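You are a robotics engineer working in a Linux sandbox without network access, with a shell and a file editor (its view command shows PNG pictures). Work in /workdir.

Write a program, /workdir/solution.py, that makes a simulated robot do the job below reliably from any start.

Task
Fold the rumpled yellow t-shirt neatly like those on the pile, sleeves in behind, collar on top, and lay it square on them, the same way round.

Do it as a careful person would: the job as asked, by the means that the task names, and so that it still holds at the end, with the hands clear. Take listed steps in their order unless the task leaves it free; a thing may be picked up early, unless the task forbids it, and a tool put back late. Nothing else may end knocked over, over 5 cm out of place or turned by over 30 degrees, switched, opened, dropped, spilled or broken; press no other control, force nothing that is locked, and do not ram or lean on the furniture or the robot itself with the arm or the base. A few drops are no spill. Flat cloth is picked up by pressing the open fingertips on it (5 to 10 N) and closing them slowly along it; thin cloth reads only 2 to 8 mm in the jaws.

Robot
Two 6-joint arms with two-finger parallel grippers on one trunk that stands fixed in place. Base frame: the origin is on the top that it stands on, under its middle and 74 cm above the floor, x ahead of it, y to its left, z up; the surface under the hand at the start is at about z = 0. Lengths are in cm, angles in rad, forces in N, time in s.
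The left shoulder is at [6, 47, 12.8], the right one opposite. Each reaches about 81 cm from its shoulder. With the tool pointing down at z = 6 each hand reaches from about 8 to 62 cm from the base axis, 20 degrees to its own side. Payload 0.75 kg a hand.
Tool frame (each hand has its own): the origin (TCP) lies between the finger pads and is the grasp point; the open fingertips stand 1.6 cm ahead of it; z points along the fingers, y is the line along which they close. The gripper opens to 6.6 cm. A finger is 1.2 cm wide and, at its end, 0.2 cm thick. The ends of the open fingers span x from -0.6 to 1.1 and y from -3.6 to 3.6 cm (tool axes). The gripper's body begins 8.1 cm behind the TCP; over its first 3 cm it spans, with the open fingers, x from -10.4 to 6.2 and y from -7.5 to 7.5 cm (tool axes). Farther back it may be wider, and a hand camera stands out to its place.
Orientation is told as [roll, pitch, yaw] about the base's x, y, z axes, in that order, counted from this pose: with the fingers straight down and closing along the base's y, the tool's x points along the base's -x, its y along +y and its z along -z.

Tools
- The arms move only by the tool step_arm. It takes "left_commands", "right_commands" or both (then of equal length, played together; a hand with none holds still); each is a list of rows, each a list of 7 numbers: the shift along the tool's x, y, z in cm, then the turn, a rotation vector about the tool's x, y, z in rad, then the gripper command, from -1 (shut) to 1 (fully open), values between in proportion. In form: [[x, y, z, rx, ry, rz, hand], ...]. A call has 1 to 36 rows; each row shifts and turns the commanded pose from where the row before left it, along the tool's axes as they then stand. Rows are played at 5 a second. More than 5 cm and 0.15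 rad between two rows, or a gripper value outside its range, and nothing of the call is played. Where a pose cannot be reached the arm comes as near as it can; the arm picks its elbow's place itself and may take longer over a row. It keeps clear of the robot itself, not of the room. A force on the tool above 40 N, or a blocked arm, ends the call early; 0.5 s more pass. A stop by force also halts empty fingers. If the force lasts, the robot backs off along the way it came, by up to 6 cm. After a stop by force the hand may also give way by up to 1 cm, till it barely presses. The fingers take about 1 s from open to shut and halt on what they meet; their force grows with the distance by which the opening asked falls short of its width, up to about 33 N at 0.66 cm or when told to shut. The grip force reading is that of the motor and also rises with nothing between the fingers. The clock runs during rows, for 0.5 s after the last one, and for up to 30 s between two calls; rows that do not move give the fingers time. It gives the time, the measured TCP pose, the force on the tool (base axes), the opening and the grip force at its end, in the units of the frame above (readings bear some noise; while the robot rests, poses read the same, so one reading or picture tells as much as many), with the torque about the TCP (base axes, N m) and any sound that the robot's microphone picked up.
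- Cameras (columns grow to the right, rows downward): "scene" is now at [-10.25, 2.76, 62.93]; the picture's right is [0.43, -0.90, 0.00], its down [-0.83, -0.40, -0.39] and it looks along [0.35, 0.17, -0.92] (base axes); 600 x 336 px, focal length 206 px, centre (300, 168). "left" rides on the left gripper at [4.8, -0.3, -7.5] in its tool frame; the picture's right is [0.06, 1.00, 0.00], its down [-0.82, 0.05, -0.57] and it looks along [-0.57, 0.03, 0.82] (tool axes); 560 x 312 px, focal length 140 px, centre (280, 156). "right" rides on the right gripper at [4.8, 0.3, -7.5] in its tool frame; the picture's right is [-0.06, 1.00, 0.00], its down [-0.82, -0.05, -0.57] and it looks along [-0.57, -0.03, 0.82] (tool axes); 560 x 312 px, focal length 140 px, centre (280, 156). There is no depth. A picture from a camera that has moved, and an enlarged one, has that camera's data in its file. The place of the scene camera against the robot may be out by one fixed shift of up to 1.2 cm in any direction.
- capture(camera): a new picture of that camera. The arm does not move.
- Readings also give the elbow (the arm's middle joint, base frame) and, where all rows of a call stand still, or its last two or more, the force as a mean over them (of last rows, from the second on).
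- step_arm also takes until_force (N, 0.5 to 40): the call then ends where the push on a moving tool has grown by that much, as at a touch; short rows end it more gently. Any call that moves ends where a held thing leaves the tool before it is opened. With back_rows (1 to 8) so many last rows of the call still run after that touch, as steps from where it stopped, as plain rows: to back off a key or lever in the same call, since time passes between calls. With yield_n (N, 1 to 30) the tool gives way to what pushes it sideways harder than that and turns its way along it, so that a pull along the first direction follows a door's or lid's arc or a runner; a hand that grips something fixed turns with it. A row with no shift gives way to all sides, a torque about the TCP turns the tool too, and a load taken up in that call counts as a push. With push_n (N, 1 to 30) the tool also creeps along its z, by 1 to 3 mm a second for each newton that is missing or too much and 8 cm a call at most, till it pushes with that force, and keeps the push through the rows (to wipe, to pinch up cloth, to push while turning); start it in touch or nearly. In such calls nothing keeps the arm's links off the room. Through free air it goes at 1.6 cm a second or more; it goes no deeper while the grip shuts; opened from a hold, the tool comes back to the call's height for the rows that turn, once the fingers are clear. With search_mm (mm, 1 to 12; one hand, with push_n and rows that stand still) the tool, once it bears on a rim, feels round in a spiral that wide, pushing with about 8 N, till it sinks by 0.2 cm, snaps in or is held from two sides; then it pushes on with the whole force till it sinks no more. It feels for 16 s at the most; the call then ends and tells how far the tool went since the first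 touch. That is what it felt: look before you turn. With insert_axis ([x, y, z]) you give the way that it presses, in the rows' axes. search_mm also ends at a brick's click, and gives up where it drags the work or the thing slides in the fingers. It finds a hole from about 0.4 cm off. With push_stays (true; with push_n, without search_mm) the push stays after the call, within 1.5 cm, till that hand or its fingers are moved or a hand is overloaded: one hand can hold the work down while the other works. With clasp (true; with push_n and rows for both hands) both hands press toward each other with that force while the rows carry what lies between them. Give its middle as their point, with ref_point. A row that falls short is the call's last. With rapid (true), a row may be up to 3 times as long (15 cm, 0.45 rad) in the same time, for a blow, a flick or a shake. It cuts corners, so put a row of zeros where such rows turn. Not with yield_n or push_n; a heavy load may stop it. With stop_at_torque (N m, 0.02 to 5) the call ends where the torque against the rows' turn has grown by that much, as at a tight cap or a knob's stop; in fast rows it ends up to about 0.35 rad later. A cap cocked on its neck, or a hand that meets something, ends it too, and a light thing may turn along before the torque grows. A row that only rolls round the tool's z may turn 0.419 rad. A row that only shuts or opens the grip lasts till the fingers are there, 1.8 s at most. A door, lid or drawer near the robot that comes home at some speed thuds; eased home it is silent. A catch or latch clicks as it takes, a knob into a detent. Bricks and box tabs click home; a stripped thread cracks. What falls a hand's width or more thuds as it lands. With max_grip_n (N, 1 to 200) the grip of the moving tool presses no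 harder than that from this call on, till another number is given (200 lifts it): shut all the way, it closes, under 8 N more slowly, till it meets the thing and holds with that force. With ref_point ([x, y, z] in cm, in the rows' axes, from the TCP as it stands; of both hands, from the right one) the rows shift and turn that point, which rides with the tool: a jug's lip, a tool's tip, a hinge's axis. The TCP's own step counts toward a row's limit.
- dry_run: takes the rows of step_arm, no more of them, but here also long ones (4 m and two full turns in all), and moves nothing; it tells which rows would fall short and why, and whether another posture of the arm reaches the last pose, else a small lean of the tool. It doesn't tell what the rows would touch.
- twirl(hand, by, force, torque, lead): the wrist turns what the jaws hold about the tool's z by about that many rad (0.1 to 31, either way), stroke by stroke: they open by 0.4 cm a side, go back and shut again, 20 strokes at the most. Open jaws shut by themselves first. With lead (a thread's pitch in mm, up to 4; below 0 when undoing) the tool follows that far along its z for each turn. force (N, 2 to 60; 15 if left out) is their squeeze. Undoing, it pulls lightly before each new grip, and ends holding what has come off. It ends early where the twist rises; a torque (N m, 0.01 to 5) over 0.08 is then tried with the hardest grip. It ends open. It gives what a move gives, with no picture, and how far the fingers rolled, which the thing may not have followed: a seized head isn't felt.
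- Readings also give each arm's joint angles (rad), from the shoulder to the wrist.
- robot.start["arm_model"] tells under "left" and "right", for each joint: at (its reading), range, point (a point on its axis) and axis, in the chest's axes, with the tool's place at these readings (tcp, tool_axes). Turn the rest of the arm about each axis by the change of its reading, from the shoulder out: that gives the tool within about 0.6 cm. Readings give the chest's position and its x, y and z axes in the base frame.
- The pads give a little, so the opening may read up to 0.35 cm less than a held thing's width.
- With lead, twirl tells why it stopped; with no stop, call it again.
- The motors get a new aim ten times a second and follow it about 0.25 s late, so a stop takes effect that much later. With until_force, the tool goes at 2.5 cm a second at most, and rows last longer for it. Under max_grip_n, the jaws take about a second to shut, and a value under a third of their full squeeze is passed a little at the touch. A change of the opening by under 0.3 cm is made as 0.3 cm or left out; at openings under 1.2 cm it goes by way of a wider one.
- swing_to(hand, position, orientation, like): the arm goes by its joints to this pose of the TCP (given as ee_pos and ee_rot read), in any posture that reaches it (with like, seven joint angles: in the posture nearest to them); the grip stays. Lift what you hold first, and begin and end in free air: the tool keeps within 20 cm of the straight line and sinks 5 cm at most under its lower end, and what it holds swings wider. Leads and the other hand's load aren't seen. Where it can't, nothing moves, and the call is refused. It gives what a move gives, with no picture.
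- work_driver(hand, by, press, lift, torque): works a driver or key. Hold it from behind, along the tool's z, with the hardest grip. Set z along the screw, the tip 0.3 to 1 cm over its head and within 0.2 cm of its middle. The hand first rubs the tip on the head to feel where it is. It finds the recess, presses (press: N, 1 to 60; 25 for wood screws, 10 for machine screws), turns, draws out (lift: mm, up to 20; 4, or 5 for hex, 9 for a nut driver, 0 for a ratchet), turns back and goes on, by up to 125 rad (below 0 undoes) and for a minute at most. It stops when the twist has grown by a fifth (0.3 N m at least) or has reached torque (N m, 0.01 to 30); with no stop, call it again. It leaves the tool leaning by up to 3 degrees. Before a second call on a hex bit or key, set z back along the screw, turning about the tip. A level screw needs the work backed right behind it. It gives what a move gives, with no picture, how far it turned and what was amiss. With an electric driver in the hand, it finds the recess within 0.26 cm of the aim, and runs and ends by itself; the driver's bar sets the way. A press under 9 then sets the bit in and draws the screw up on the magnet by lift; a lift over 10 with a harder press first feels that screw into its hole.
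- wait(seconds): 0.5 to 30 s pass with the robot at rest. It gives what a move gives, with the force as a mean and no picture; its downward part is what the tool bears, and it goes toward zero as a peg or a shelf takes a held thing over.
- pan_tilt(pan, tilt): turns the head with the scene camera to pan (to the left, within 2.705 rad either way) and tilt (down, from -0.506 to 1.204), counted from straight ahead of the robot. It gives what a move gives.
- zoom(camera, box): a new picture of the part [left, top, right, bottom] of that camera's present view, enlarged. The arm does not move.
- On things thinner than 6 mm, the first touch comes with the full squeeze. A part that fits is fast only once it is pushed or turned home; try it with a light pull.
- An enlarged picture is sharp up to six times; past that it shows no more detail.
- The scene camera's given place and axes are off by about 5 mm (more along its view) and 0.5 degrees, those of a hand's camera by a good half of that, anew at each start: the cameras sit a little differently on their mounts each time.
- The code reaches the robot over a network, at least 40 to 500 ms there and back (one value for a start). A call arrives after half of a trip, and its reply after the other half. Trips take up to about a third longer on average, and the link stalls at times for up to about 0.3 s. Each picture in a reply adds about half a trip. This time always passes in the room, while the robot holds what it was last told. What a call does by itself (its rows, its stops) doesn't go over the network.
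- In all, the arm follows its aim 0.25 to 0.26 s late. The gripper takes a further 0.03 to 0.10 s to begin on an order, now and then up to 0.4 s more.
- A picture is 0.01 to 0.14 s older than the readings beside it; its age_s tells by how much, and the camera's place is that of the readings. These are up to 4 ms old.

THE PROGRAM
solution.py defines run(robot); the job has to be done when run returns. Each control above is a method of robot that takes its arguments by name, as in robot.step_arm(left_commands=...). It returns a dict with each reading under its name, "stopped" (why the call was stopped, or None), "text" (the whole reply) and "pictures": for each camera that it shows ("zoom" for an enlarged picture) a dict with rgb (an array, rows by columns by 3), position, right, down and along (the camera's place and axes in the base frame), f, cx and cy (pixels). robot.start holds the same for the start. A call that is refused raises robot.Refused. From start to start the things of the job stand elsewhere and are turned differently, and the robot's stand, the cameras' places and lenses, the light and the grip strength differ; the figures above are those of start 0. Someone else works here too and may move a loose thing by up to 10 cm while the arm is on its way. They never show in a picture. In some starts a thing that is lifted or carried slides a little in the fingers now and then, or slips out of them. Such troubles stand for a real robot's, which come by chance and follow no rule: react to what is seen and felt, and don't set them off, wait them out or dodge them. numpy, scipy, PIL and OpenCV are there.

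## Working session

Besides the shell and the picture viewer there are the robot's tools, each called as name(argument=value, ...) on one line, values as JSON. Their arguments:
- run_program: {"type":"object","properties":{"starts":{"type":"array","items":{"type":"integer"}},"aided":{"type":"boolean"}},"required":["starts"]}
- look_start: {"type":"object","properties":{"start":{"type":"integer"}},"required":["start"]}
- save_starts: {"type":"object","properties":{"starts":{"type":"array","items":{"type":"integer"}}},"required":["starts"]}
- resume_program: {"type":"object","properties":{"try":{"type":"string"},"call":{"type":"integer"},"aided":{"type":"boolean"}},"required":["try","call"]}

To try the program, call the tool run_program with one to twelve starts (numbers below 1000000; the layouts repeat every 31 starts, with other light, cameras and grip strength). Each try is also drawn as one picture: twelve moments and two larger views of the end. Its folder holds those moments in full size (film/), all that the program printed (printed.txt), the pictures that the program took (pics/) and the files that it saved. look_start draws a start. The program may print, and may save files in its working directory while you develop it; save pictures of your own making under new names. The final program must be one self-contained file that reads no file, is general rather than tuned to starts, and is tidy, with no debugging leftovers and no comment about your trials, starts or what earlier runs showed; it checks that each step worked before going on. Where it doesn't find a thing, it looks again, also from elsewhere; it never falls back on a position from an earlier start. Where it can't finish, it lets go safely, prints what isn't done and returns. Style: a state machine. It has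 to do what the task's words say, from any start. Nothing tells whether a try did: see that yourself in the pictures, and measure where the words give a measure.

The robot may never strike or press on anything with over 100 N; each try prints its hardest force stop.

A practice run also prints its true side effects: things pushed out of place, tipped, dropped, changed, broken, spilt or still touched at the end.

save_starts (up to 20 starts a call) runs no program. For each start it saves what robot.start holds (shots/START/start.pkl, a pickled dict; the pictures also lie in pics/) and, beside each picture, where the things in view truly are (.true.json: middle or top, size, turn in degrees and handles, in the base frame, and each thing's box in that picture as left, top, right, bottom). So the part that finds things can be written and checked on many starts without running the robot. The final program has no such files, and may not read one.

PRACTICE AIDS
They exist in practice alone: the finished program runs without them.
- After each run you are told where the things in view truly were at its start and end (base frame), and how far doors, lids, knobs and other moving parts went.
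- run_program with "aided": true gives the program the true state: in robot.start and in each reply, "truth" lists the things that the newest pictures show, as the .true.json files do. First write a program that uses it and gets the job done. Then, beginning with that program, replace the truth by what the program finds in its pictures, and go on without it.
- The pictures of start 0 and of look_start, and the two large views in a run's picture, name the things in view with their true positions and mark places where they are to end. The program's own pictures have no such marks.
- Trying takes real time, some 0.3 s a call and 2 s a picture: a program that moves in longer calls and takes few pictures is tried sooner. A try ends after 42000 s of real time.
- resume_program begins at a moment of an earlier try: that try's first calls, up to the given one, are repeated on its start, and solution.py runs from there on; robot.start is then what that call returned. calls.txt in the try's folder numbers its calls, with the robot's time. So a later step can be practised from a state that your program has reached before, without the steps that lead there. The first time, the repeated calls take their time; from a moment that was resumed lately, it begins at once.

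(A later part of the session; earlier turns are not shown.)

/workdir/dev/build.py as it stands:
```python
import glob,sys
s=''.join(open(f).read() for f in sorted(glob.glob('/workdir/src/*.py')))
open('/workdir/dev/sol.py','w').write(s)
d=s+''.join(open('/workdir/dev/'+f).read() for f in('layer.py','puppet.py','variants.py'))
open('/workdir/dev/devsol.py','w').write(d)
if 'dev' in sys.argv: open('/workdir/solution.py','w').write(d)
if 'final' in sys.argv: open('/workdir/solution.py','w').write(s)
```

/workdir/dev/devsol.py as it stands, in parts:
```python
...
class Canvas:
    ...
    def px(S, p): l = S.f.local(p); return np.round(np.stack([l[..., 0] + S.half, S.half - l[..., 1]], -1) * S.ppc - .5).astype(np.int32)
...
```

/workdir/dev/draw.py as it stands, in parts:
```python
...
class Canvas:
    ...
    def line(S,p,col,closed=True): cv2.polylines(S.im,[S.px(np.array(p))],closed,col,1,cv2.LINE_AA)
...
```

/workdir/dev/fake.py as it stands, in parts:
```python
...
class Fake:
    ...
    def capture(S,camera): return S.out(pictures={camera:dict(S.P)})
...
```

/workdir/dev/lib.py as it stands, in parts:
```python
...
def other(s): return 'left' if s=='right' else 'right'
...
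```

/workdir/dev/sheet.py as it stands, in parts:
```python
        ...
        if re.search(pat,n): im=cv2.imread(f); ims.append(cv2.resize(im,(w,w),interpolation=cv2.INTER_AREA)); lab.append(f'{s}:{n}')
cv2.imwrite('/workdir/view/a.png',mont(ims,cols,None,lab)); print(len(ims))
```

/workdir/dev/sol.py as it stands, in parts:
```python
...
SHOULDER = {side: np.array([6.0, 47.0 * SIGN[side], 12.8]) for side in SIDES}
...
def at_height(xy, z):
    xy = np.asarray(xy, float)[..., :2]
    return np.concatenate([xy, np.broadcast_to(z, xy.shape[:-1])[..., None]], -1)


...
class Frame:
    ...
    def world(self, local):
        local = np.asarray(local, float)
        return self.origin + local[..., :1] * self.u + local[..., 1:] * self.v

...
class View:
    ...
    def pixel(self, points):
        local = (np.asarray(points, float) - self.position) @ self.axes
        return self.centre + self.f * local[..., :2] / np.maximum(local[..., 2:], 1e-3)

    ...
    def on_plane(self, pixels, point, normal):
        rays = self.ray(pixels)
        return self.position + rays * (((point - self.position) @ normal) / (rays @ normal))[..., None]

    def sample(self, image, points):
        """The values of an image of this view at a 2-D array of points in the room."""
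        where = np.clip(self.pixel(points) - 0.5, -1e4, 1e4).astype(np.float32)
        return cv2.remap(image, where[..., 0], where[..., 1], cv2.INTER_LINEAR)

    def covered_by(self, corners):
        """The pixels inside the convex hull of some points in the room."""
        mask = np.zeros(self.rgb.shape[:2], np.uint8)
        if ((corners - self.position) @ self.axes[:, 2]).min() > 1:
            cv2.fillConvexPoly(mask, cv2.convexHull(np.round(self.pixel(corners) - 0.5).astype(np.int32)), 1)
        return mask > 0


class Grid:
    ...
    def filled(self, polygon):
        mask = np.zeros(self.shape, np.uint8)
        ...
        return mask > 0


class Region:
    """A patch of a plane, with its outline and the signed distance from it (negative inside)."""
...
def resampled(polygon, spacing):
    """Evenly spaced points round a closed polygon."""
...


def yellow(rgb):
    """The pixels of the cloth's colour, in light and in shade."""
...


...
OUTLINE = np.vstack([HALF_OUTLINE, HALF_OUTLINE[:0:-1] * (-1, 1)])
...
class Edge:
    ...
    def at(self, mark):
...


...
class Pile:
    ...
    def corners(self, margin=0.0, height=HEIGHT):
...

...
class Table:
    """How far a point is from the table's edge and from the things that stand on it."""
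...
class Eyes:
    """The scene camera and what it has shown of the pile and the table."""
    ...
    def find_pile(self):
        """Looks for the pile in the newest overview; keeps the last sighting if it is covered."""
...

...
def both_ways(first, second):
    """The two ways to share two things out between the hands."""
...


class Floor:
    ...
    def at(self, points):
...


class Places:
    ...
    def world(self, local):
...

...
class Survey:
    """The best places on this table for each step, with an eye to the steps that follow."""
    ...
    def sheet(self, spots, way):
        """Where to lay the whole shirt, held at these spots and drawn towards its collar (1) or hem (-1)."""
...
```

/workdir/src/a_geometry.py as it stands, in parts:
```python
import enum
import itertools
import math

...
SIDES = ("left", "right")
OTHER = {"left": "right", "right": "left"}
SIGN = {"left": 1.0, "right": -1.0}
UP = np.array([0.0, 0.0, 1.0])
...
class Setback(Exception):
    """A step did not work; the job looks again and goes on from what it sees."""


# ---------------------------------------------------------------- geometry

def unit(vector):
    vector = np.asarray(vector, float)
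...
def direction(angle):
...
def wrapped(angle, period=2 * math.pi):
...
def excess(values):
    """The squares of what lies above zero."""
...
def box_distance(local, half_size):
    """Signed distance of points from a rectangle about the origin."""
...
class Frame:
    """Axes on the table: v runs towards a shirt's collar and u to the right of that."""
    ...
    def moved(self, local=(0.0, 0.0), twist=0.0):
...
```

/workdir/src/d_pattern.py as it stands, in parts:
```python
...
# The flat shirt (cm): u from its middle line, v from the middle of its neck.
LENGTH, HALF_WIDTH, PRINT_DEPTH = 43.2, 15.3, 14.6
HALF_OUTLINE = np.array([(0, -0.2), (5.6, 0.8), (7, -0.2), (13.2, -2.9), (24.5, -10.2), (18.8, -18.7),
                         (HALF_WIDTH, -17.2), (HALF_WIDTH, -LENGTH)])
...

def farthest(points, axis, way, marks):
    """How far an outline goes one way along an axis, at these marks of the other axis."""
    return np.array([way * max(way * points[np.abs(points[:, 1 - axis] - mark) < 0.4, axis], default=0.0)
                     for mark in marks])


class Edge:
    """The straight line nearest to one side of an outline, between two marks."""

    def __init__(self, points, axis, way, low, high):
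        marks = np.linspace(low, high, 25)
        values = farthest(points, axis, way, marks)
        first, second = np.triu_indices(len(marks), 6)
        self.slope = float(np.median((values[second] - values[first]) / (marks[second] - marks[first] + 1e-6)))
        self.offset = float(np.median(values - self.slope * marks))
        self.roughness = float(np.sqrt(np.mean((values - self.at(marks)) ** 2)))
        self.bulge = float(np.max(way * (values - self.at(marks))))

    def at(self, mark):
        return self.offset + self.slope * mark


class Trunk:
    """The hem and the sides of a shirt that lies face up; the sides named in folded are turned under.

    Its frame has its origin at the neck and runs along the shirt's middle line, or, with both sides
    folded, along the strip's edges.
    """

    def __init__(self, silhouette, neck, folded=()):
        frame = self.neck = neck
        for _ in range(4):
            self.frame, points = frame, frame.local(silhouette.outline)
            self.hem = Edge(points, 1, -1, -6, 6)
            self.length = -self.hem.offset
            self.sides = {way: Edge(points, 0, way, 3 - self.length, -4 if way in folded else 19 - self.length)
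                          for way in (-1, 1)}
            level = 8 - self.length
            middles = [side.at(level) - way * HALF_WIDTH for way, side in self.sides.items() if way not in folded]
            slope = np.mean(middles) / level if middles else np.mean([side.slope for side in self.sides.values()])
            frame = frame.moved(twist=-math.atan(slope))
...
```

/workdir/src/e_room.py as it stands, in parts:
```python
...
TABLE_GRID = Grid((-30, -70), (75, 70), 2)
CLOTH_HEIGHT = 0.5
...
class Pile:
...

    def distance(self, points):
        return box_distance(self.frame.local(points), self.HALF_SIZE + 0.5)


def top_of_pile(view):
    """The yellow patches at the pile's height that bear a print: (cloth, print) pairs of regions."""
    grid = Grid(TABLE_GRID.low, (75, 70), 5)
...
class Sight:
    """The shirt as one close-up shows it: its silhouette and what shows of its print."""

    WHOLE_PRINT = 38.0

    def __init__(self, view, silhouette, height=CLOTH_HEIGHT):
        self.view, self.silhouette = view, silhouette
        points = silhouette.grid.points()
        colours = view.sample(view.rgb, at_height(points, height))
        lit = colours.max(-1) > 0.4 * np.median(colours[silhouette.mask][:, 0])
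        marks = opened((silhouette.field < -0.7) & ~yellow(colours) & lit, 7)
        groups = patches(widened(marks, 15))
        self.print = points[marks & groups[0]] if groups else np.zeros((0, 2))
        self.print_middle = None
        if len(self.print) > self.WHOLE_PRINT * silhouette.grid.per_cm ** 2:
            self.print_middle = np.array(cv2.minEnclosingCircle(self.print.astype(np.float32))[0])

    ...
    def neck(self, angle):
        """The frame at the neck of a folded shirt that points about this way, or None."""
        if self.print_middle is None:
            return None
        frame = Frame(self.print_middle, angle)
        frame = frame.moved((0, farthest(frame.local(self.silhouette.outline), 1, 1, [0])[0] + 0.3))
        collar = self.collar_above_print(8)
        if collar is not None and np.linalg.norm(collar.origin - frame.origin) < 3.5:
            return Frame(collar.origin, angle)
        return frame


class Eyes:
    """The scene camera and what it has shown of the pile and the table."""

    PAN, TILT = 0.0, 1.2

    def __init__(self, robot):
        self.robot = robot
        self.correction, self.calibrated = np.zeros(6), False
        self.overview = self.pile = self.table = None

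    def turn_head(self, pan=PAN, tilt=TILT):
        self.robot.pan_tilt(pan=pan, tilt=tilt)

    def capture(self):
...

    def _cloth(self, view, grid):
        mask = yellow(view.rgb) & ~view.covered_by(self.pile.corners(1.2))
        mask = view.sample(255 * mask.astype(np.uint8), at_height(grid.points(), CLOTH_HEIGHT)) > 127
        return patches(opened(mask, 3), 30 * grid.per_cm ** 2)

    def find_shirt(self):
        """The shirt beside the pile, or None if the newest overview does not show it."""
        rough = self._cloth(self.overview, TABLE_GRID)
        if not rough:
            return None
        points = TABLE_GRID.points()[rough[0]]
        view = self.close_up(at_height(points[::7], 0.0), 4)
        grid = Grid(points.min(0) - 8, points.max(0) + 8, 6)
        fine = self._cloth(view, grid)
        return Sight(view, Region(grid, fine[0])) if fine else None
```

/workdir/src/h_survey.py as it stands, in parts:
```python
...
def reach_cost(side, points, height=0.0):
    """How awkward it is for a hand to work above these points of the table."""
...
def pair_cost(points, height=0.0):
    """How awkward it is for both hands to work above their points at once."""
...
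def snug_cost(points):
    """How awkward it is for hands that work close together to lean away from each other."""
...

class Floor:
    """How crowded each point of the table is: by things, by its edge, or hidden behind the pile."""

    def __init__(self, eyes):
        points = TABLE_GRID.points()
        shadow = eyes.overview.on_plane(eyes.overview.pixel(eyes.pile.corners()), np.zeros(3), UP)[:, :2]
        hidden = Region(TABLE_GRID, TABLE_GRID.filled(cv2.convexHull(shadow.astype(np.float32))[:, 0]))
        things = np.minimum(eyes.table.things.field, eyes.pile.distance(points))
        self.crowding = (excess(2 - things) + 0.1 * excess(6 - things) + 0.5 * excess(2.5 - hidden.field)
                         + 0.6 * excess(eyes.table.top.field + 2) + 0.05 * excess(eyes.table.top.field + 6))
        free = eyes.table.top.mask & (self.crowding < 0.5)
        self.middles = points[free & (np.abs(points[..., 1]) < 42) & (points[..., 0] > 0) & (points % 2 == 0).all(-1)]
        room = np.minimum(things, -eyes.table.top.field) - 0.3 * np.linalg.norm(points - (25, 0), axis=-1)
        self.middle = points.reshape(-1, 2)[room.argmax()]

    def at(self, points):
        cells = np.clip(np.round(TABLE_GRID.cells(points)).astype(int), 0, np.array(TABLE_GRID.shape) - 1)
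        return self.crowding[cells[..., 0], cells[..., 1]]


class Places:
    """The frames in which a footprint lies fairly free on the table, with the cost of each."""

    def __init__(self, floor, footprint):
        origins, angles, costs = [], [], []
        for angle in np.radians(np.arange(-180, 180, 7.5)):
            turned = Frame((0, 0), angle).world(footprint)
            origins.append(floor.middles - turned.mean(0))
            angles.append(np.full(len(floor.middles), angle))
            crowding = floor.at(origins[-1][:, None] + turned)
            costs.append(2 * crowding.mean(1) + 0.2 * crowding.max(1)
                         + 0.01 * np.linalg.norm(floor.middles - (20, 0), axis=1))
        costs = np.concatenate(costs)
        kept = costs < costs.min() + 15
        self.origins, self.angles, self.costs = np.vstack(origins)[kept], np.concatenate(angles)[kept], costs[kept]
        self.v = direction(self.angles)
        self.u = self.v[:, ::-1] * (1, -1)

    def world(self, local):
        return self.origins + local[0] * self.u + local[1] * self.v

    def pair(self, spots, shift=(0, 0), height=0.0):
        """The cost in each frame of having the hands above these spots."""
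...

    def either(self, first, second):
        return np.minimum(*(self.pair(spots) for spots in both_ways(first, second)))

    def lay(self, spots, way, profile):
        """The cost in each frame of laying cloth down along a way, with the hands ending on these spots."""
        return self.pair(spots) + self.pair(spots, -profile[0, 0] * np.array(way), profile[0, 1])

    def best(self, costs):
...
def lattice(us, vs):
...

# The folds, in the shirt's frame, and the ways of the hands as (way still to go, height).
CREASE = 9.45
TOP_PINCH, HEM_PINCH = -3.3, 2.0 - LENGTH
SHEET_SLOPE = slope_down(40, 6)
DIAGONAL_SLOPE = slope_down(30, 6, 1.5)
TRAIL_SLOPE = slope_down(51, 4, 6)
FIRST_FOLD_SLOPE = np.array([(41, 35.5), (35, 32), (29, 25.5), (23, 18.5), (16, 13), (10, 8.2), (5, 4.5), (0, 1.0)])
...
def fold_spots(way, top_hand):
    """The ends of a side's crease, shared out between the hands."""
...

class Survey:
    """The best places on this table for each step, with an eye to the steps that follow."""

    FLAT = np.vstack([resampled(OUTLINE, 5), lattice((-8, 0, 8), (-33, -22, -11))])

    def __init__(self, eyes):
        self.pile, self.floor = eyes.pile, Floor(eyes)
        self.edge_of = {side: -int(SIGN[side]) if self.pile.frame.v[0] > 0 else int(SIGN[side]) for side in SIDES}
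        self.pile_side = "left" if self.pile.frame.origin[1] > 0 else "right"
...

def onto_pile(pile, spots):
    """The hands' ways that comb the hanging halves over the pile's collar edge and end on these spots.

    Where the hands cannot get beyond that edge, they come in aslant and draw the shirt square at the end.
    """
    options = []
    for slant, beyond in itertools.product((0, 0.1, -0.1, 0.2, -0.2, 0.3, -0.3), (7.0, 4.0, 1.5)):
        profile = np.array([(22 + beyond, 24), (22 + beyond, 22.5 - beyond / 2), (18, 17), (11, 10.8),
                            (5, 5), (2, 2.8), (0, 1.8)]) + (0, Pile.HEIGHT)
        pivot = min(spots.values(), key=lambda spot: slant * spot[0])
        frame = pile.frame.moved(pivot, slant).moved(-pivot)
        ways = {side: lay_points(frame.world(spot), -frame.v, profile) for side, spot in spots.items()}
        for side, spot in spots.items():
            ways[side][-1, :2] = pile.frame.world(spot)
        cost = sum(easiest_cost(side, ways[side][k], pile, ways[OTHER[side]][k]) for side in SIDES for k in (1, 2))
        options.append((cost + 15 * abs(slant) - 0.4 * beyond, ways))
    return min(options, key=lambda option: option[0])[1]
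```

```bash
cd /workdir; cat dev/layouts.py | head -60; ls view | head -50; ls shots/1 shots/1/pics; cat shots/1/pics/*scene*.true.json | head -60
```

```text
import json,numpy as np,cv2,sys
sys.path.insert(0,'/workdir/dev')
from lib import *
def layout(s):
    T={}
    for c in ('scene','left','right'):
        for th in json.load(open(f'/workdir/shots/{s}/pics/000_{c}.true.json'))['things']: T[th['name']+str(round(th['centre'][2]))]=th
    p=[t for t in T.values() if t['name'].startswith('folded')]
    pile=(p[0]['centre'][:2],p[0]['yaw']) if p else ([2.0,21.5],75.)
    far={1:35,3:40,10:40,18:35,23:40}.get(s)
    box=None
    if far is None:
        b=[t for t in T.values() if t['name'].startswith('lunch')]; w=[t for t in T.values() if t['name'].startswith('water')]
        box=np.array(b[0]['centre'][:2]) if b else np.array(w[0]['centre'][:2])+[0,142] if w else np.array([53,52.])
        far=round(box[0])+12
    return pile,far,box
def clearance(s,P):
    (pc,yaw),far,box=layout(s)
    def rect(c,a,h):
        d=P-np.array(c); l=np.stack([d@[np.cos(a),np.sin(a)],d@[-np.sin(a),np.cos(a)]],-1); q=np.abs(l)-h
        return np.linalg.norm(np.maximum(q,0),axis=-1)+np.minimum(q.max(-1),0)
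    d=np.minimum(rect(pc,np.radians(yaw),[9.7,11.7]),np.linalg.norm(P,axis=-1)-5)
    for y in(47,-47): d=np.minimum(d,np.minimum(np.linalg.norm(P-[6,y],axis=-1)-10.5,rect([-5,y],0,[8,7])))
    if box is not None: d=np.minimum(d,rect(box,np.radians(-78),[10.5,7]))
    return d,np.minimum(far-P[...,0],P[...,0]-(far-70))
if __name__=='__main__':
    body=np.array([(u,v) for u in(-15.3,15.3) for v in np.linspace(0,38,9)]+[(u,v) for u in np.linspace(-10,10,5) for v in (0,22,43)])
    slv=np.array([(k*u,v) for k in(-1,1) for u,v in((24.5,33),(18.8,24.5),(19,36.5),(21.6,28.8))])
    X,Y,A=np.meshgrid(np.arange(0,50,1.5),np.arange(-40,40,1.5),np.radians(np.arange(-180,180,6)),indexing='ij'); X,Y,A=X.ravel(),Y.ravel(),A.ravel()
    V=np.stack([np.cos(A),np.sin(A)],-1);U=np.stack([np.sin(A),-np.cos(A)],-1)
    def W(q): q=np.array(q,float); return np.stack([X,Y],-1)[:,None]+q[None,:,:1]*U[:,None]+(q[None,:,1:]-22)*V[:,None]
    def r(side,q): return np.linalg.norm(W(q)-SH[side][:2],axis=-1)
    far=np.cos(A)>0; k=np.where(far,1,-1)
    lay=np.where(far,np.maximum(r('left',[(-12,39),(-12,0)]).max(1),r('right',[(12,39),(12,0)]).max(1)),np.maximum(r('left',[(12,39),(12,0)]).max(1),r('right',[(-12,39),(-12,0)]).max(1)))
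    two=0
    for g in(-1,1):
        a=[(g*23,32),(-g*4,32)];b=[(g*14,1.5),(g*5,1.5)]
        two=np.maximum(two,np.minimum(np.maximum(r('left',a).max(1),r('right',b).max(1)),np.maximum(r('left',b).max(1),r('right',a).max(1))))
    for s in (1,3,10,18,23,19,21,28,29):
        ob,eb=clearance(s,W(body)); lo=np.stack([np.abs(-X*U[:,0]-Y*U[:,1])-15.3,np.abs(-X*V[:,0]-Y*V[:,1])-21.5],-1); ob=np.minimum(ob,(np.linalg.norm(np.maximum(lo,0),axis=1)+np.minimum(lo.max(1),0)-5)[:,None]); os_,es=clearance(s,W(slv))
        c=np.minimum(np.minimum(ob.min(1),eb.min(1)),np.minimum(os_.min(1),es.min(1)+2))
        o=f'{s:2d} '
        for nm,m in(('far',far),('near',~far)):
            for t,rr in(('1h',lay),('2h',np.maximum(lay,two-2))):
                sc=np.where(m,np.minimum(c,(70-rr)/1.5),-99); i=sc.argmax()
                o+=f'| {nm}{t} {sc[i]:5.1f} ({X[i]:3.0f},{Y[i]:3.0f},{np.degrees(A[i]):4.0f}) '
        print(o)
a.png
b.png
shots/1:
pics
start.pkl

shots/1/pics:
000_left.json
000_left.png
000_left.true.json
000_right.json
000_right.png
000_right.true.json
000_scene.json
000_scene.png
000_scene.true.json
{"time_s": 0.0, "things": [{"name": "yellow t-shirt", "centre": [17.4, -13.9, 2.6], "corners": [[5.2, -8.3, 0.7], [17.6, -25.4, 0.8], [29.1, -13.8, 0.5], [21.0, -4.5, 3.1]], "top_z": 7.3, "own_corners": [[15.5, -13.8, 0.1], [20.5, -18.2, 0.1], [23.7, -21.0, 0.5], [8.9, -8.9, 0.1]], "lies_open": 0.24, "neck": [21.0, -24.8, 0.1], "box": [220, 148, 285, 228]}, {"name": "folded yellow t-shirt", "centre": [11.2, 22.4, 5.2], "size": [18.9, 22.9, 2.1], "yaw": 106.0, "tilt": 0, "foot_top_z": [4.2, 6.2], "box": [82, 242, 200, 336]}]}
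```

```bash
cd /workdir; cat > dev/t_floor.py <<'EOF'
import sys; sys.path.insert(0,'/workdir/dev')
from fake import *
def top(view,ppc=3.4):
    xs=np.arange(70,-35,-1/ppc); ys=np.arange(62,-62,-1/ppc); P=np.stack(np.meshgrid(xs,ys,indexing='ij'),-1)
    return view.sample(view.rgb,at_height(P,0.))[...,::-1].copy(),P,(lambda p:np.round(np.stack([(62-np.asarray(p)[...,1])*ppc,(70-np.asarray(p)[...,0])*ppc],-1)).astype(np.int32))
def setup(s):
    e=Eyes(Fake(s)); e.capture(); e.find_pile(); e.table=Table(e.overview); return e,Survey(e)
if __name__=='__main__':
    ims=[]
    for s in map(int,sys.argv[1].split(',')):
        e,sv=setup(s); im,P,px=top(e.overview); c=sv.floor.at(P); im[c>.5]=(im[c>.5]*.6+(60,0,0)).astype(np.uint8); im[c>3]=(im[c>3]*.6+(0,0,60)).astype(np.uint8)
        cv2.polylines(im,[px(e.pile.corners()[:4,:2])],True,(0,0,255),1); cv2.line(im,tuple(px(e.pile.frame.origin)),tuple(px(e.pile.frame.world((0,11)))),(0,0,255),2)
        k=min(sv.strips,key=lambda k:sv.strips[k][0]); cst,F=sv.strips[k]; O=resampled(OUTLINE,.5); O[:,0]=k[0]*np.minimum(k[0]*O[:,0],9.45); cv2.polylines(im,[px(F.world(O))],True,(0,255,0),1)
        c2,G=min((sv.sheet(p,1) for p in both_ways((12,-4),(-12,-4))),key=lambda o:o[0]); cv2.polylines(im,[px(G.world(OUTLINE))],True,(255,255,0),1)
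        for q in SHOULDER.values(): cv2.circle(im,tuple(px(q)),4,(255,255,255),-1)
        cv2.putText(im,f'{s} strip {k} {cst:.0f} sheet {c2:.0f}',(5,15),0,.5,(255,255,255),1); ims.append(im)
    while len(ims)%3: ims.append(ims[0]*0)
    cv2.imwrite('/workdir/view/a.png',np.vstack([np.hstack(ims[i:i+3]) for i in range(0,len(ims),3)]))
EOF
python dev/t_floor.py 0,1,10,18,23,28,2,19,25
```

```text
(no output)
```

View /workdir/view/a.png

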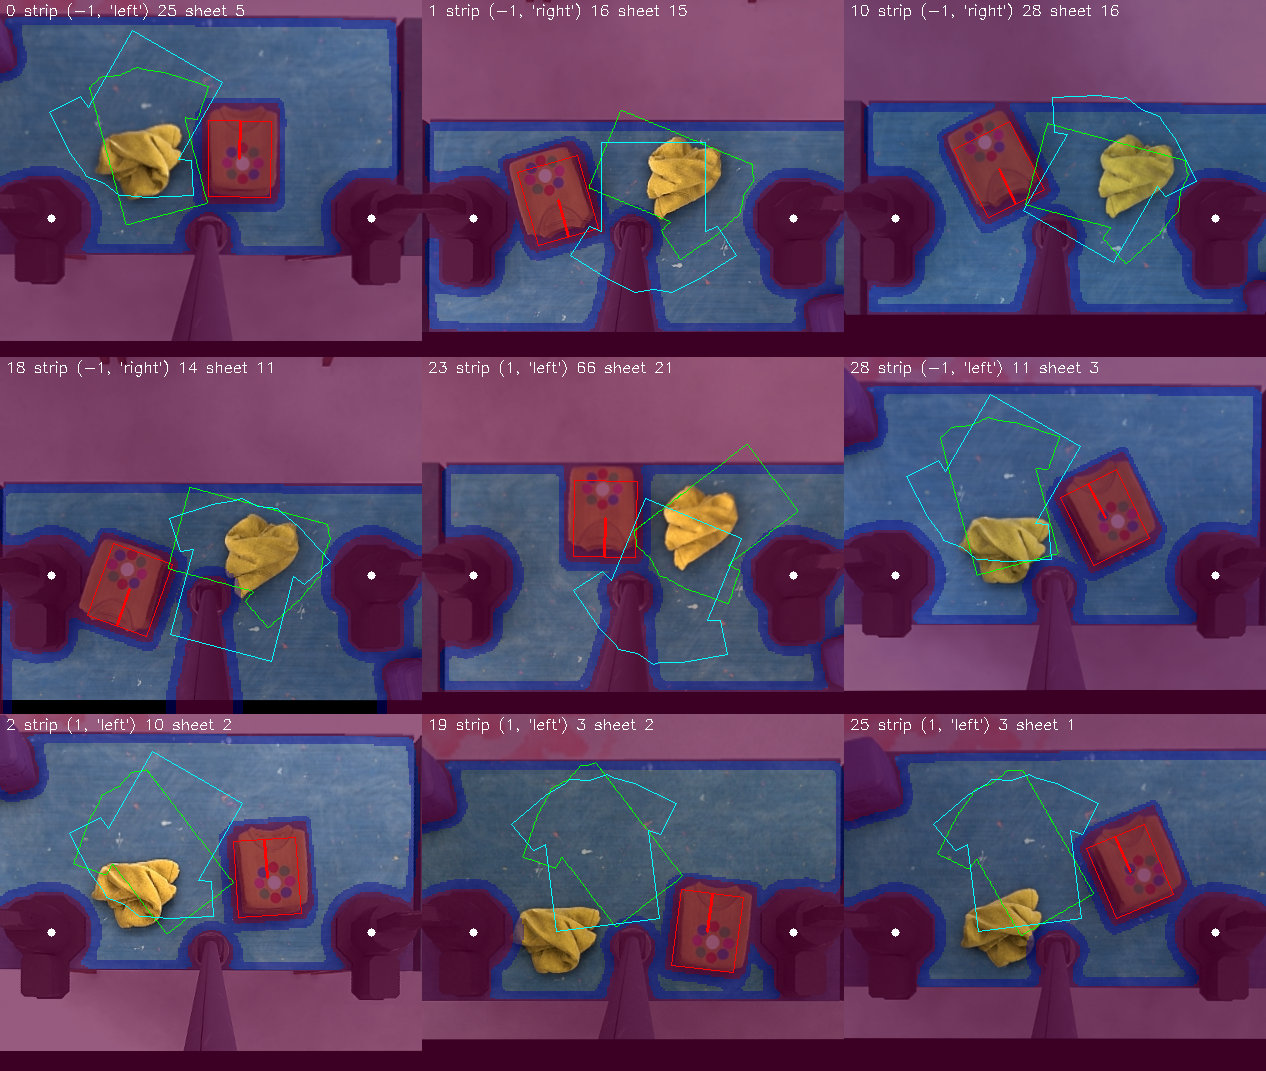

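```bash
cd /workdir; cp -r src old/src_012a; python - <<'EOF'
import re
def sub(path,a,b,cnt=1):
    s=open(path).read(); assert a in s,(path,a); open(path,'w').write(s.replace(a,b,cnt))
def between(path,a,b,new):
    s=open(path).read(); i=s.index(a); j=s.index(b,i) if b else len(s); open(path,'w').write(s[:i]+new+s[j:])

sub('src/a_geometry.py','import enum\n','import enum\nimport functools\n')
sub('src/a_geometry.py','''goes on from what it sees."""
''','''goes on from what it sees."""


class OutOfReach(Setback):
    """The hands cannot do a step where the shirt lies."""
''')

between('src/d_pattern.py','def farthest(',None,'''def farthest(points, axis, way, marks):
    """The indices of the points of an outline that lie farthest one way along an axis, at marks of the other axis."""
    aside = np.abs(points[:, 1 - axis] - np.reshape(marks, (-1, 1)))
    return (way * points[:, axis] - 200 * np.maximum(aside - 0.4, 0)).argmax(1)


class Edge:
    """The straight line nearest to one side of an outline between two marks, as far as that side is in plain view."""

    def __init__(self, points, plain, axis, way, low, high, usual):
        marks = np.linspace(low, high, 29)
        found = farthest(points, axis, way, marks)
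        marks, values = marks[plain[found]], points[found[plain[found]], axis]
        self.seen = len(marks) > 3
        if not self.seen:
            marks, values = np.zeros(1), np.array([usual])
        first, second = np.nonzero(marks[:, None] - marks > 4)
        self.slope = float(np.median((values[second] - values[first]) / (marks[second] - marks[first]))) if len(first) > 5 else 0.0
        self.offset = float(np.median(values - self.slope * marks))
        self.roughness = float(np.sqrt(np.mean((values - self.at(marks)) ** 2)))
        self.bulge = float(np.max(way * (values - self.at(marks))))

    def at(self, mark):
        return self.offset + self.slope * mark


class Trunk:
    """The hem and the sides of a shirt that lies face up; the sides named in folded are turned under.

    Its frame has its origin at the neck and runs along the shirt's middle line, as the open sides
    tell it, or else along the creases.
    """

    def __init__(self, outline, plain, neck, folded=()):
        frame, span = neck, {way: way * (7.0 if way in folded else 13.5) for way in (-1, 1)}
        for _ in range(4):
            self.frame, self.outline = frame, frame.local(outline)
            self.hem = Edge(self.outline, plain, 1, -1, span[-1], span[1], -LENGTH)
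            self.length = -self.hem.offset
            self.sides = {way: Edge(self.outline, plain, 0, way, 3 - self.length, -4 if way in folded else 19 - self.length,
                                    way * (CREASE if way in folded else HALF_WIDTH)) for way in (-1, 1)}
            level = 8 - self.length
            slopes = [(side.at(level) - way * HALF_WIDTH) / level
                      for way, side in self.sides.items() if side.seen and way not in folded]
            frame = frame.moved(twist=-math.atan(np.mean(slopes or [self.sides[way].slope for way in folded] or 0)))
        self.top = float(self.outline[:, 1].max())

    def top_at(self, u):
        return self.outline[farthest(self.outline, 1, 1, u)[0], 1]

    def reach(self, way, v):
        """How far out one side lies at this level."""
        return way * self.sides[way].at(v)

    def width(self, v):
        return self.reach(1, v) + self.reach(-1, v)
''')
sub('src/d_pattern.py','''LENGTH, HALF_WIDTH, PRINT_DEPTH = 43.2, 15.3, 14.6
''','''LENGTH, HALF_WIDTH, PRINT_DEPTH, CREASE = 43.2, 15.3, 14.6, 9.45
''')

sub('src/e_room.py','''    def distance(self, points):
        return box_distance(self.frame.local(points), self.HALF_SIZE + 0.5)
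''','''    def distance(self, points):
        return box_distance(self.frame.local(points), self.HALF_SIZE + 0.5)

    def shift_from(self, other):
        return float(np.linalg.norm(self.corners() - other.corners(), axis=1).max())
''')
sub('src/e_room.py','''    """The shirt as one close-up shows it: its silhouette and what shows of its print."""''',
'''    """The shirt as one close-up shows it: its silhouette, where that is its own edge, and what shows of its print."""''')
sub('src/e_room.py','''    def __init__(self, view, silhouette, height=CLOTH_HEIGHT):
        self.view, self.silhouette = view, silhouette
''','''    def __init__(self, view, silhouette, plain, height=CLOTH_HEIGHT):
        self.view, self.silhouette, self.plain = view, silhouette, plain
''')
sub('src/e_room.py','''        frame = frame.moved((0, farthest(frame.local(self.silhouette.outline), 1, 1, [0])[0] + 0.3))
''','''        outline = frame.local(self.silhouette.outline)
        frame = frame.moved((0, outline[farthest(outline, 1, 1, 0)[0], 1] + 0.3))
''')
sub('src/e_room.py','''        return frame


class Eyes''','''        return frame

    def trunk(self, neck, folded=()):
        return Trunk(self.silhouette.outline, self.plain, neck, folded)


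class Eyes''')
sub('src/e_room.py','''    def _cloth(self, view, grid):
        mask = yellow(view.rgb) & ~view.covered_by(self.pile.corners(1.2))
''','''    def behind_pile(self, margin):
        """The part of the table that the pile hides."""
        corners = self.overview.on_plane(self.overview.pixel(self.pile.corners(margin)), CLOTH_HEIGHT * UP, UP)
        return Region(TABLE_GRID, TABLE_GRID.filled(cv2.convexHull(corners[:, :2].astype(np.float32))[:, 0]))

    def _cloth(self, view, grid):
        mask = yellow(view.rgb) & ~view.covered_by(self.pile.corners(self.PILE_MARGIN))
''')
sub('src/e_room.py','''    PAN, TILT = 0.0, 1.2
''','''    PAN, TILT = 0.0, 1.2
    PILE_MARGIN = 1.2
''')
sub('src/e_room.py','''        return Sight(view, Region(grid, fine[0])) if fine else None''','''        if not fine:
            return None
        silhouette = Region(grid, fine[0])
        room = np.minimum(self.behind_pile(self.PILE_MARGIN).distance(silhouette.outline),
                          -self.table.top.distance(silhouette.outline))
        return Sight(view, silhouette, room > 0.6)''')

between('src/h_survey.py','class Floor:','    def world(self, local):','''class Floor:
    """How ill each point of the table suits cloth that only lies there, and cloth that has to be seen and pinched."""

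    def __init__(self, eyes):
        points, edge = TABLE_GRID.points(), eyes.table.top.field
        things = np.minimum(eyes.table.things.field, eyes.pile.distance(points))
        hidden = eyes.behind_pile(eyes.PILE_MARGIN).field
        self.blocked = excess(1.5 - things) + 0.03 * excess(5 - things)
        self.loose = 0.15 * np.minimum(self.blocked, 16) + 0.08 * np.clip(edge + 2, 0, 12) + 0.1 * np.clip(2 - hidden, 0, 4)
        self.firm = excess(2.5 - np.minimum(things, hidden)) + excess(edge + 2.5) + 0.05 * excess(edge + 6)
        self.middles = points[(self.firm < 0.5) & (np.abs(points[..., 1]) < 44) & (points[..., 0] > 0) & (points % 2 == 0).all(-1)]
        room = np.minimum(things, -edge) - 0.3 * np.linalg.norm(points - (25, 0), axis=-1)
        self.middle = points.reshape(-1, 2)[room.argmax()]


def sampled(field, points):
    cells = np.clip(np.round(TABLE_GRID.cells(points)).astype(int), 0, np.array(TABLE_GRID.shape) - 1)
    return field[cells[..., 0], cells[..., 1]]


class Places:
    """The frames in which the shirt lies fairly free on the table, with the cost of each.

    The shirt is given by the points of its body and by those of its sleeves, which may ride up on things.
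    """

    def __init__(self, floor, body, sleeves):
        self.floor, footprint = floor, np.vstack([body, sleeves])
        origins, angles, costs = [], [], []
        for angle in np.radians(np.arange(-180, 180, 7.5)):
            turned = Frame((0, 0), angle).world(footprint)
            origins.append(floor.middles - turned.mean(0))
            angles.append(np.full(len(floor.middles), angle))
            points = origins[-1][:, None] + turned
            costs.append(sampled(floor.loose, points).sum(1) + sampled(floor.blocked, points[:, :len(body)]).max(1)
                         + 0.01 * np.linalg.norm(floor.middles - (20, 0), axis=1))
        costs = np.concatenate(costs)
        kept = costs < costs.min() + 30
        self.origins, self.angles, self.costs = np.vstack(origins)[kept], np.concatenate(angles)[kept], costs[kept]
        self.v = direction(self.angles)
        self.u = self.v[:, ::-1] * (1, -1)

''')
between('src/h_survey.py','    def either(self','    def lay(self','''    def firm(self, *spots):
        """The cost in each frame of needing these spots on the table and in plain view."""
        return sum(sampled(self.floor.firm, self.world(spot)) for spot in spots)

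''')
between('src/h_survey.py','# The folds, in the shirt','SHEET_SLOPE =','''# The shirt's parts and pinches in its own frame, and the ways of the hands as (way still to go, height).
BODY = lattice(np.linspace(-HALF_WIDTH, HALF_WIDTH, 9), np.linspace(-LENGTH, -2, 11))
SLEEVES = np.array([(way * u, v) for way in (1, -1) for u, v in ((19, -7), (24, -10), (18, -12), (21.5, -14), (19, -18))])
DIAGONAL = Frame((-4.75, -26.75), -2.25)
TOP_PINCH, HEM_PINCH = -3.3, 2.0 - LENGTH
SHOULDER_SPOT, CORNER_SPOT = (12.3, -4.0), (13.4, HEM_PINCH)
''')
between('src/h_survey.py','class Survey:','def onto_pile','''def across(spot, right_hand):
    """A spot on the shirt's right and its mirror image, shared out between the hands."""
    return {right_hand: np.array(spot), OTHER[right_hand]: np.array(spot) * (-1, 1)}


class Survey:
    """The best places on this table for each step, as (cost, frame), with an eye to the steps that follow."""

    def __init__(self, eyes):
        self.pile, self.floor = eyes.pile, Floor(eyes)
        self.edge_of = {side: -int(SIGN[side]) if self.pile.frame.v[0] > 0 else int(SIGN[side]) for side in SIDES}
        self.strips = {key: place for way in (1, -1) for key, place in self._strips(way).items()}

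    def _strips(self, way):
        """Where to lay the shirt as its first side is folded, by that side and the hand at the collar."""
        body = BODY.copy()
        body[:, 0] = way * np.minimum(way * body[:, 0], CREASE)
        places = Places(self.floor, np.unique(body, axis=0), SLEEVES[way * SLEEVES[:, 0] < 0])
        later = np.minimum(*(places.pair(spots) + places.pair(spots, (way * 19, 0), 15)
                             for spots in (fold_spots(-way, side) for side in SIDES)))
        later += places.firm(*lattice((-CREASE, CREASE), (TOP_PINCH, -22, HEM_PINCH)), (0, 0), (0, -LENGTH))
        middle = {side: (7 * self.edge_of[side], -22) for side in SIDES}
        later += places.pair(middle) + places.pair(middle, (0, 14), 24)
        later += snug_cost({side: places.world(spot) for side, spot in middle.items()})
        later += 0.3 * wrapped(places.angles - self.pile.frame.angle) ** 2
        return {(way, side): places.best(later + places.lay(fold_spots(way, side), (way, 0), FIRST_FOLD_SLOPE))
                for side in SIDES}

    @functools.cached_property
    def _flat(self):
        """The places for the whole shirt, and the cost in each of going on to fold it."""
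        places = Places(self.floor, BODY, SLEEVES)
        later = np.min([cost + places.pair(fold_spots(way, side))
                        + places.firm(*fold_spots(way, side).values(), (way * 14, -LENGTH), (way * 14, -30))
                        for (way, side), (cost, _) in self.strips.items()], 0)
        return places, later + places.firm((-8, 0), (8, 0))

    @functools.cache
    def sheet(self, spot, right_hand):
        """Where to lay the whole shirt, held by its shoulders or by the corners of its hem."""
        places, later = self._flat
        way = (0, 1 if spot == SHOULDER_SPOT else -1)
        return places.best(later + places.lay(across(spot, right_hand), way, SHEET_SLOPE))

    @functools.cache
    def diagonal(self, first, way):
        """Where to lay the shirt out between a cuff, in the first hand and on this side, and the far corner of its hem."""
        def placed(points):
            local = DIAGONAL.local(points)
            return np.stack([way * local[..., 0], -np.abs(local[..., 1])], -1)

        places = Places(self.floor, placed(BODY[DIAGONAL.local(BODY)[:, 1] < 1]), placed(SLEEVES))
        later = np.minimum(*(places.pair({side: placed(spot) for side, spot in across(SHOULDER_SPOT, hand).items()})
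                             + self.sheet(SHOULDER_SPOT, hand)[0] for hand in SIDES))
        later += places.firm(*placed(lattice((-12, 0, 12), [-2]))) + 10 * (way < 0)
        return places.best(later + places.lay(across((way * 24, 0), first), (0, 1), DIAGONAL_SLOPE))

    @functools.cache
    def trail(self, side):
        """Where one hand draws the hanging shirt out, so that the other hand reaches its far end."""
        places = Places(self.floor, lattice((-6, 0, 6), np.arange(-48, -5, 4)), lattice([0], (-4, 0)))
        costs = sum(places.pair({side: (0, 0), OTHER[side]: (0, v)}) + places.firm((0, v)) for v in (-48, -38))
        costs += reach_cost(side, places.world((0, -TRAIL_SLOPE[0, 0])), TRAIL_SLOPE[0, 1])
        costs += min(self.diagonal(side, way)[0] for way in (1, -1))
        return places.best(costs + 4 * (1 - np.cos(places.angles - SIGN[side] * math.pi / 4)))


''')
sub('src/h_survey.py','''    def lay(self, spots, way, profile):''','''    def lay(self, spots, way, profile):''')
EOF
cat > dev/t_floor.py <<'EOF'
import sys,time; sys.path.insert(0,'/workdir/dev')
from fake import *
def top(view,ppc=3.4):
    xs=np.arange(70,-25,-1/ppc); ys=np.arange(62,-62,-1/ppc); P=np.stack(np.meshgrid(xs,ys,indexing='ij'),-1)
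    return view.sample(view.rgb,at_height(P,0.))[...,::-1].copy(),P,(lambda p:np.round(np.stack([(62-np.asarray(p)[...,1])*ppc,(70-np.asarray(p)[...,0])*ppc],-1)).astype(np.int32))
def setup(s):
    e=Eyes(Fake(s)); e.capture(); e.find_pile(); e.table=Table(e.overview); return e,Survey(e)
if __name__=='__main__':
    ims=[]
    for s in map(int,sys.argv[1].split(',')):
        t0=time.time(); e,sv=setup(s); im,P,px=top(e.overview); c=sampled(sv.floor.firm,P); im=(im*.8).astype(np.uint8); im[c>6]=(im[c>6]*.6+(0,0,50)).astype(np.uint8)
        cv2.polylines(im,[px(e.pile.corners()[:4,:2])],True,(0,0,255),1); cv2.line(im,tuple(px(e.pile.frame.origin)),tuple(px(e.pile.frame.world((0,11)))),(0,0,255),2)
        first='left' if e.pile.frame.origin[1]<0 else 'right'
        w=min((1,-1),key=lambda w:sv.diagonal(first,w)[0]); c3,D=sv.diagonal(first,w); L=DIAGONAL.local(resampled(OUTLINE,.5)); L=np.stack([w*L[:,0],np.minimum(L[:,1],0)],-1); cv2.polylines(im,[px(D.world(L))],True,(255,0,255),1)
        h=min(SIDES,key=lambda h:pair_cost({k:D.world(DIAGONAL.local(v)*(w,1)) for k,v in across(SHOULDER_SPOT,h).items()})+sv.sheet(SHOULDER_SPOT,h)[0])
        c2,G=sv.sheet(SHOULDER_SPOT,h); cv2.polylines(im,[px(G.world(OUTLINE))],True,(255,255,0),1)
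        k=min(sv.strips,key=lambda k:sv.strips[k][0]+pair_cost({a:G.world(b) for a,b in fold_spots(*k).items()})); cst,F=sv.strips[k]; O=resampled(OUTLINE,.5); O[:,0]=k[0]*np.minimum(k[0]*O[:,0],9.45); cv2.polylines(im,[px(F.world(O))],True,(0,255,0),1)
        c4,T=sv.trail(first); cv2.line(im,tuple(px(T.origin)),tuple(px(T.world((0,-48)))),(255,255,255),1)
        for q in SHOULDER.values(): cv2.circle(im,tuple(px(q)),4,(255,255,255),-1)
        cv2.putText(im,f'{s} strip {k[0]}{k[1][0]} {cst:.0f} sheet +{c2-cst:.0f} diag{w} +{c3-c2:.0f} trail +{c4-c3:.0f} {time.time()-t0:.1f}s',(5,15),0,.45,(255,255,255),1); ims.append(im)
    while len(ims)%3: ims.append(ims[0]*0)
    cv2.imwrite('/workdir/view/a.png',np.vstack([np.hstack(ims[i:i+3]) for i in range(0,len(ims),3)]))
EOF
python dev/build.py; python dev/t_floor.py 0,1,10,18,23,28,2,13,25
```

```text
(no output)
```

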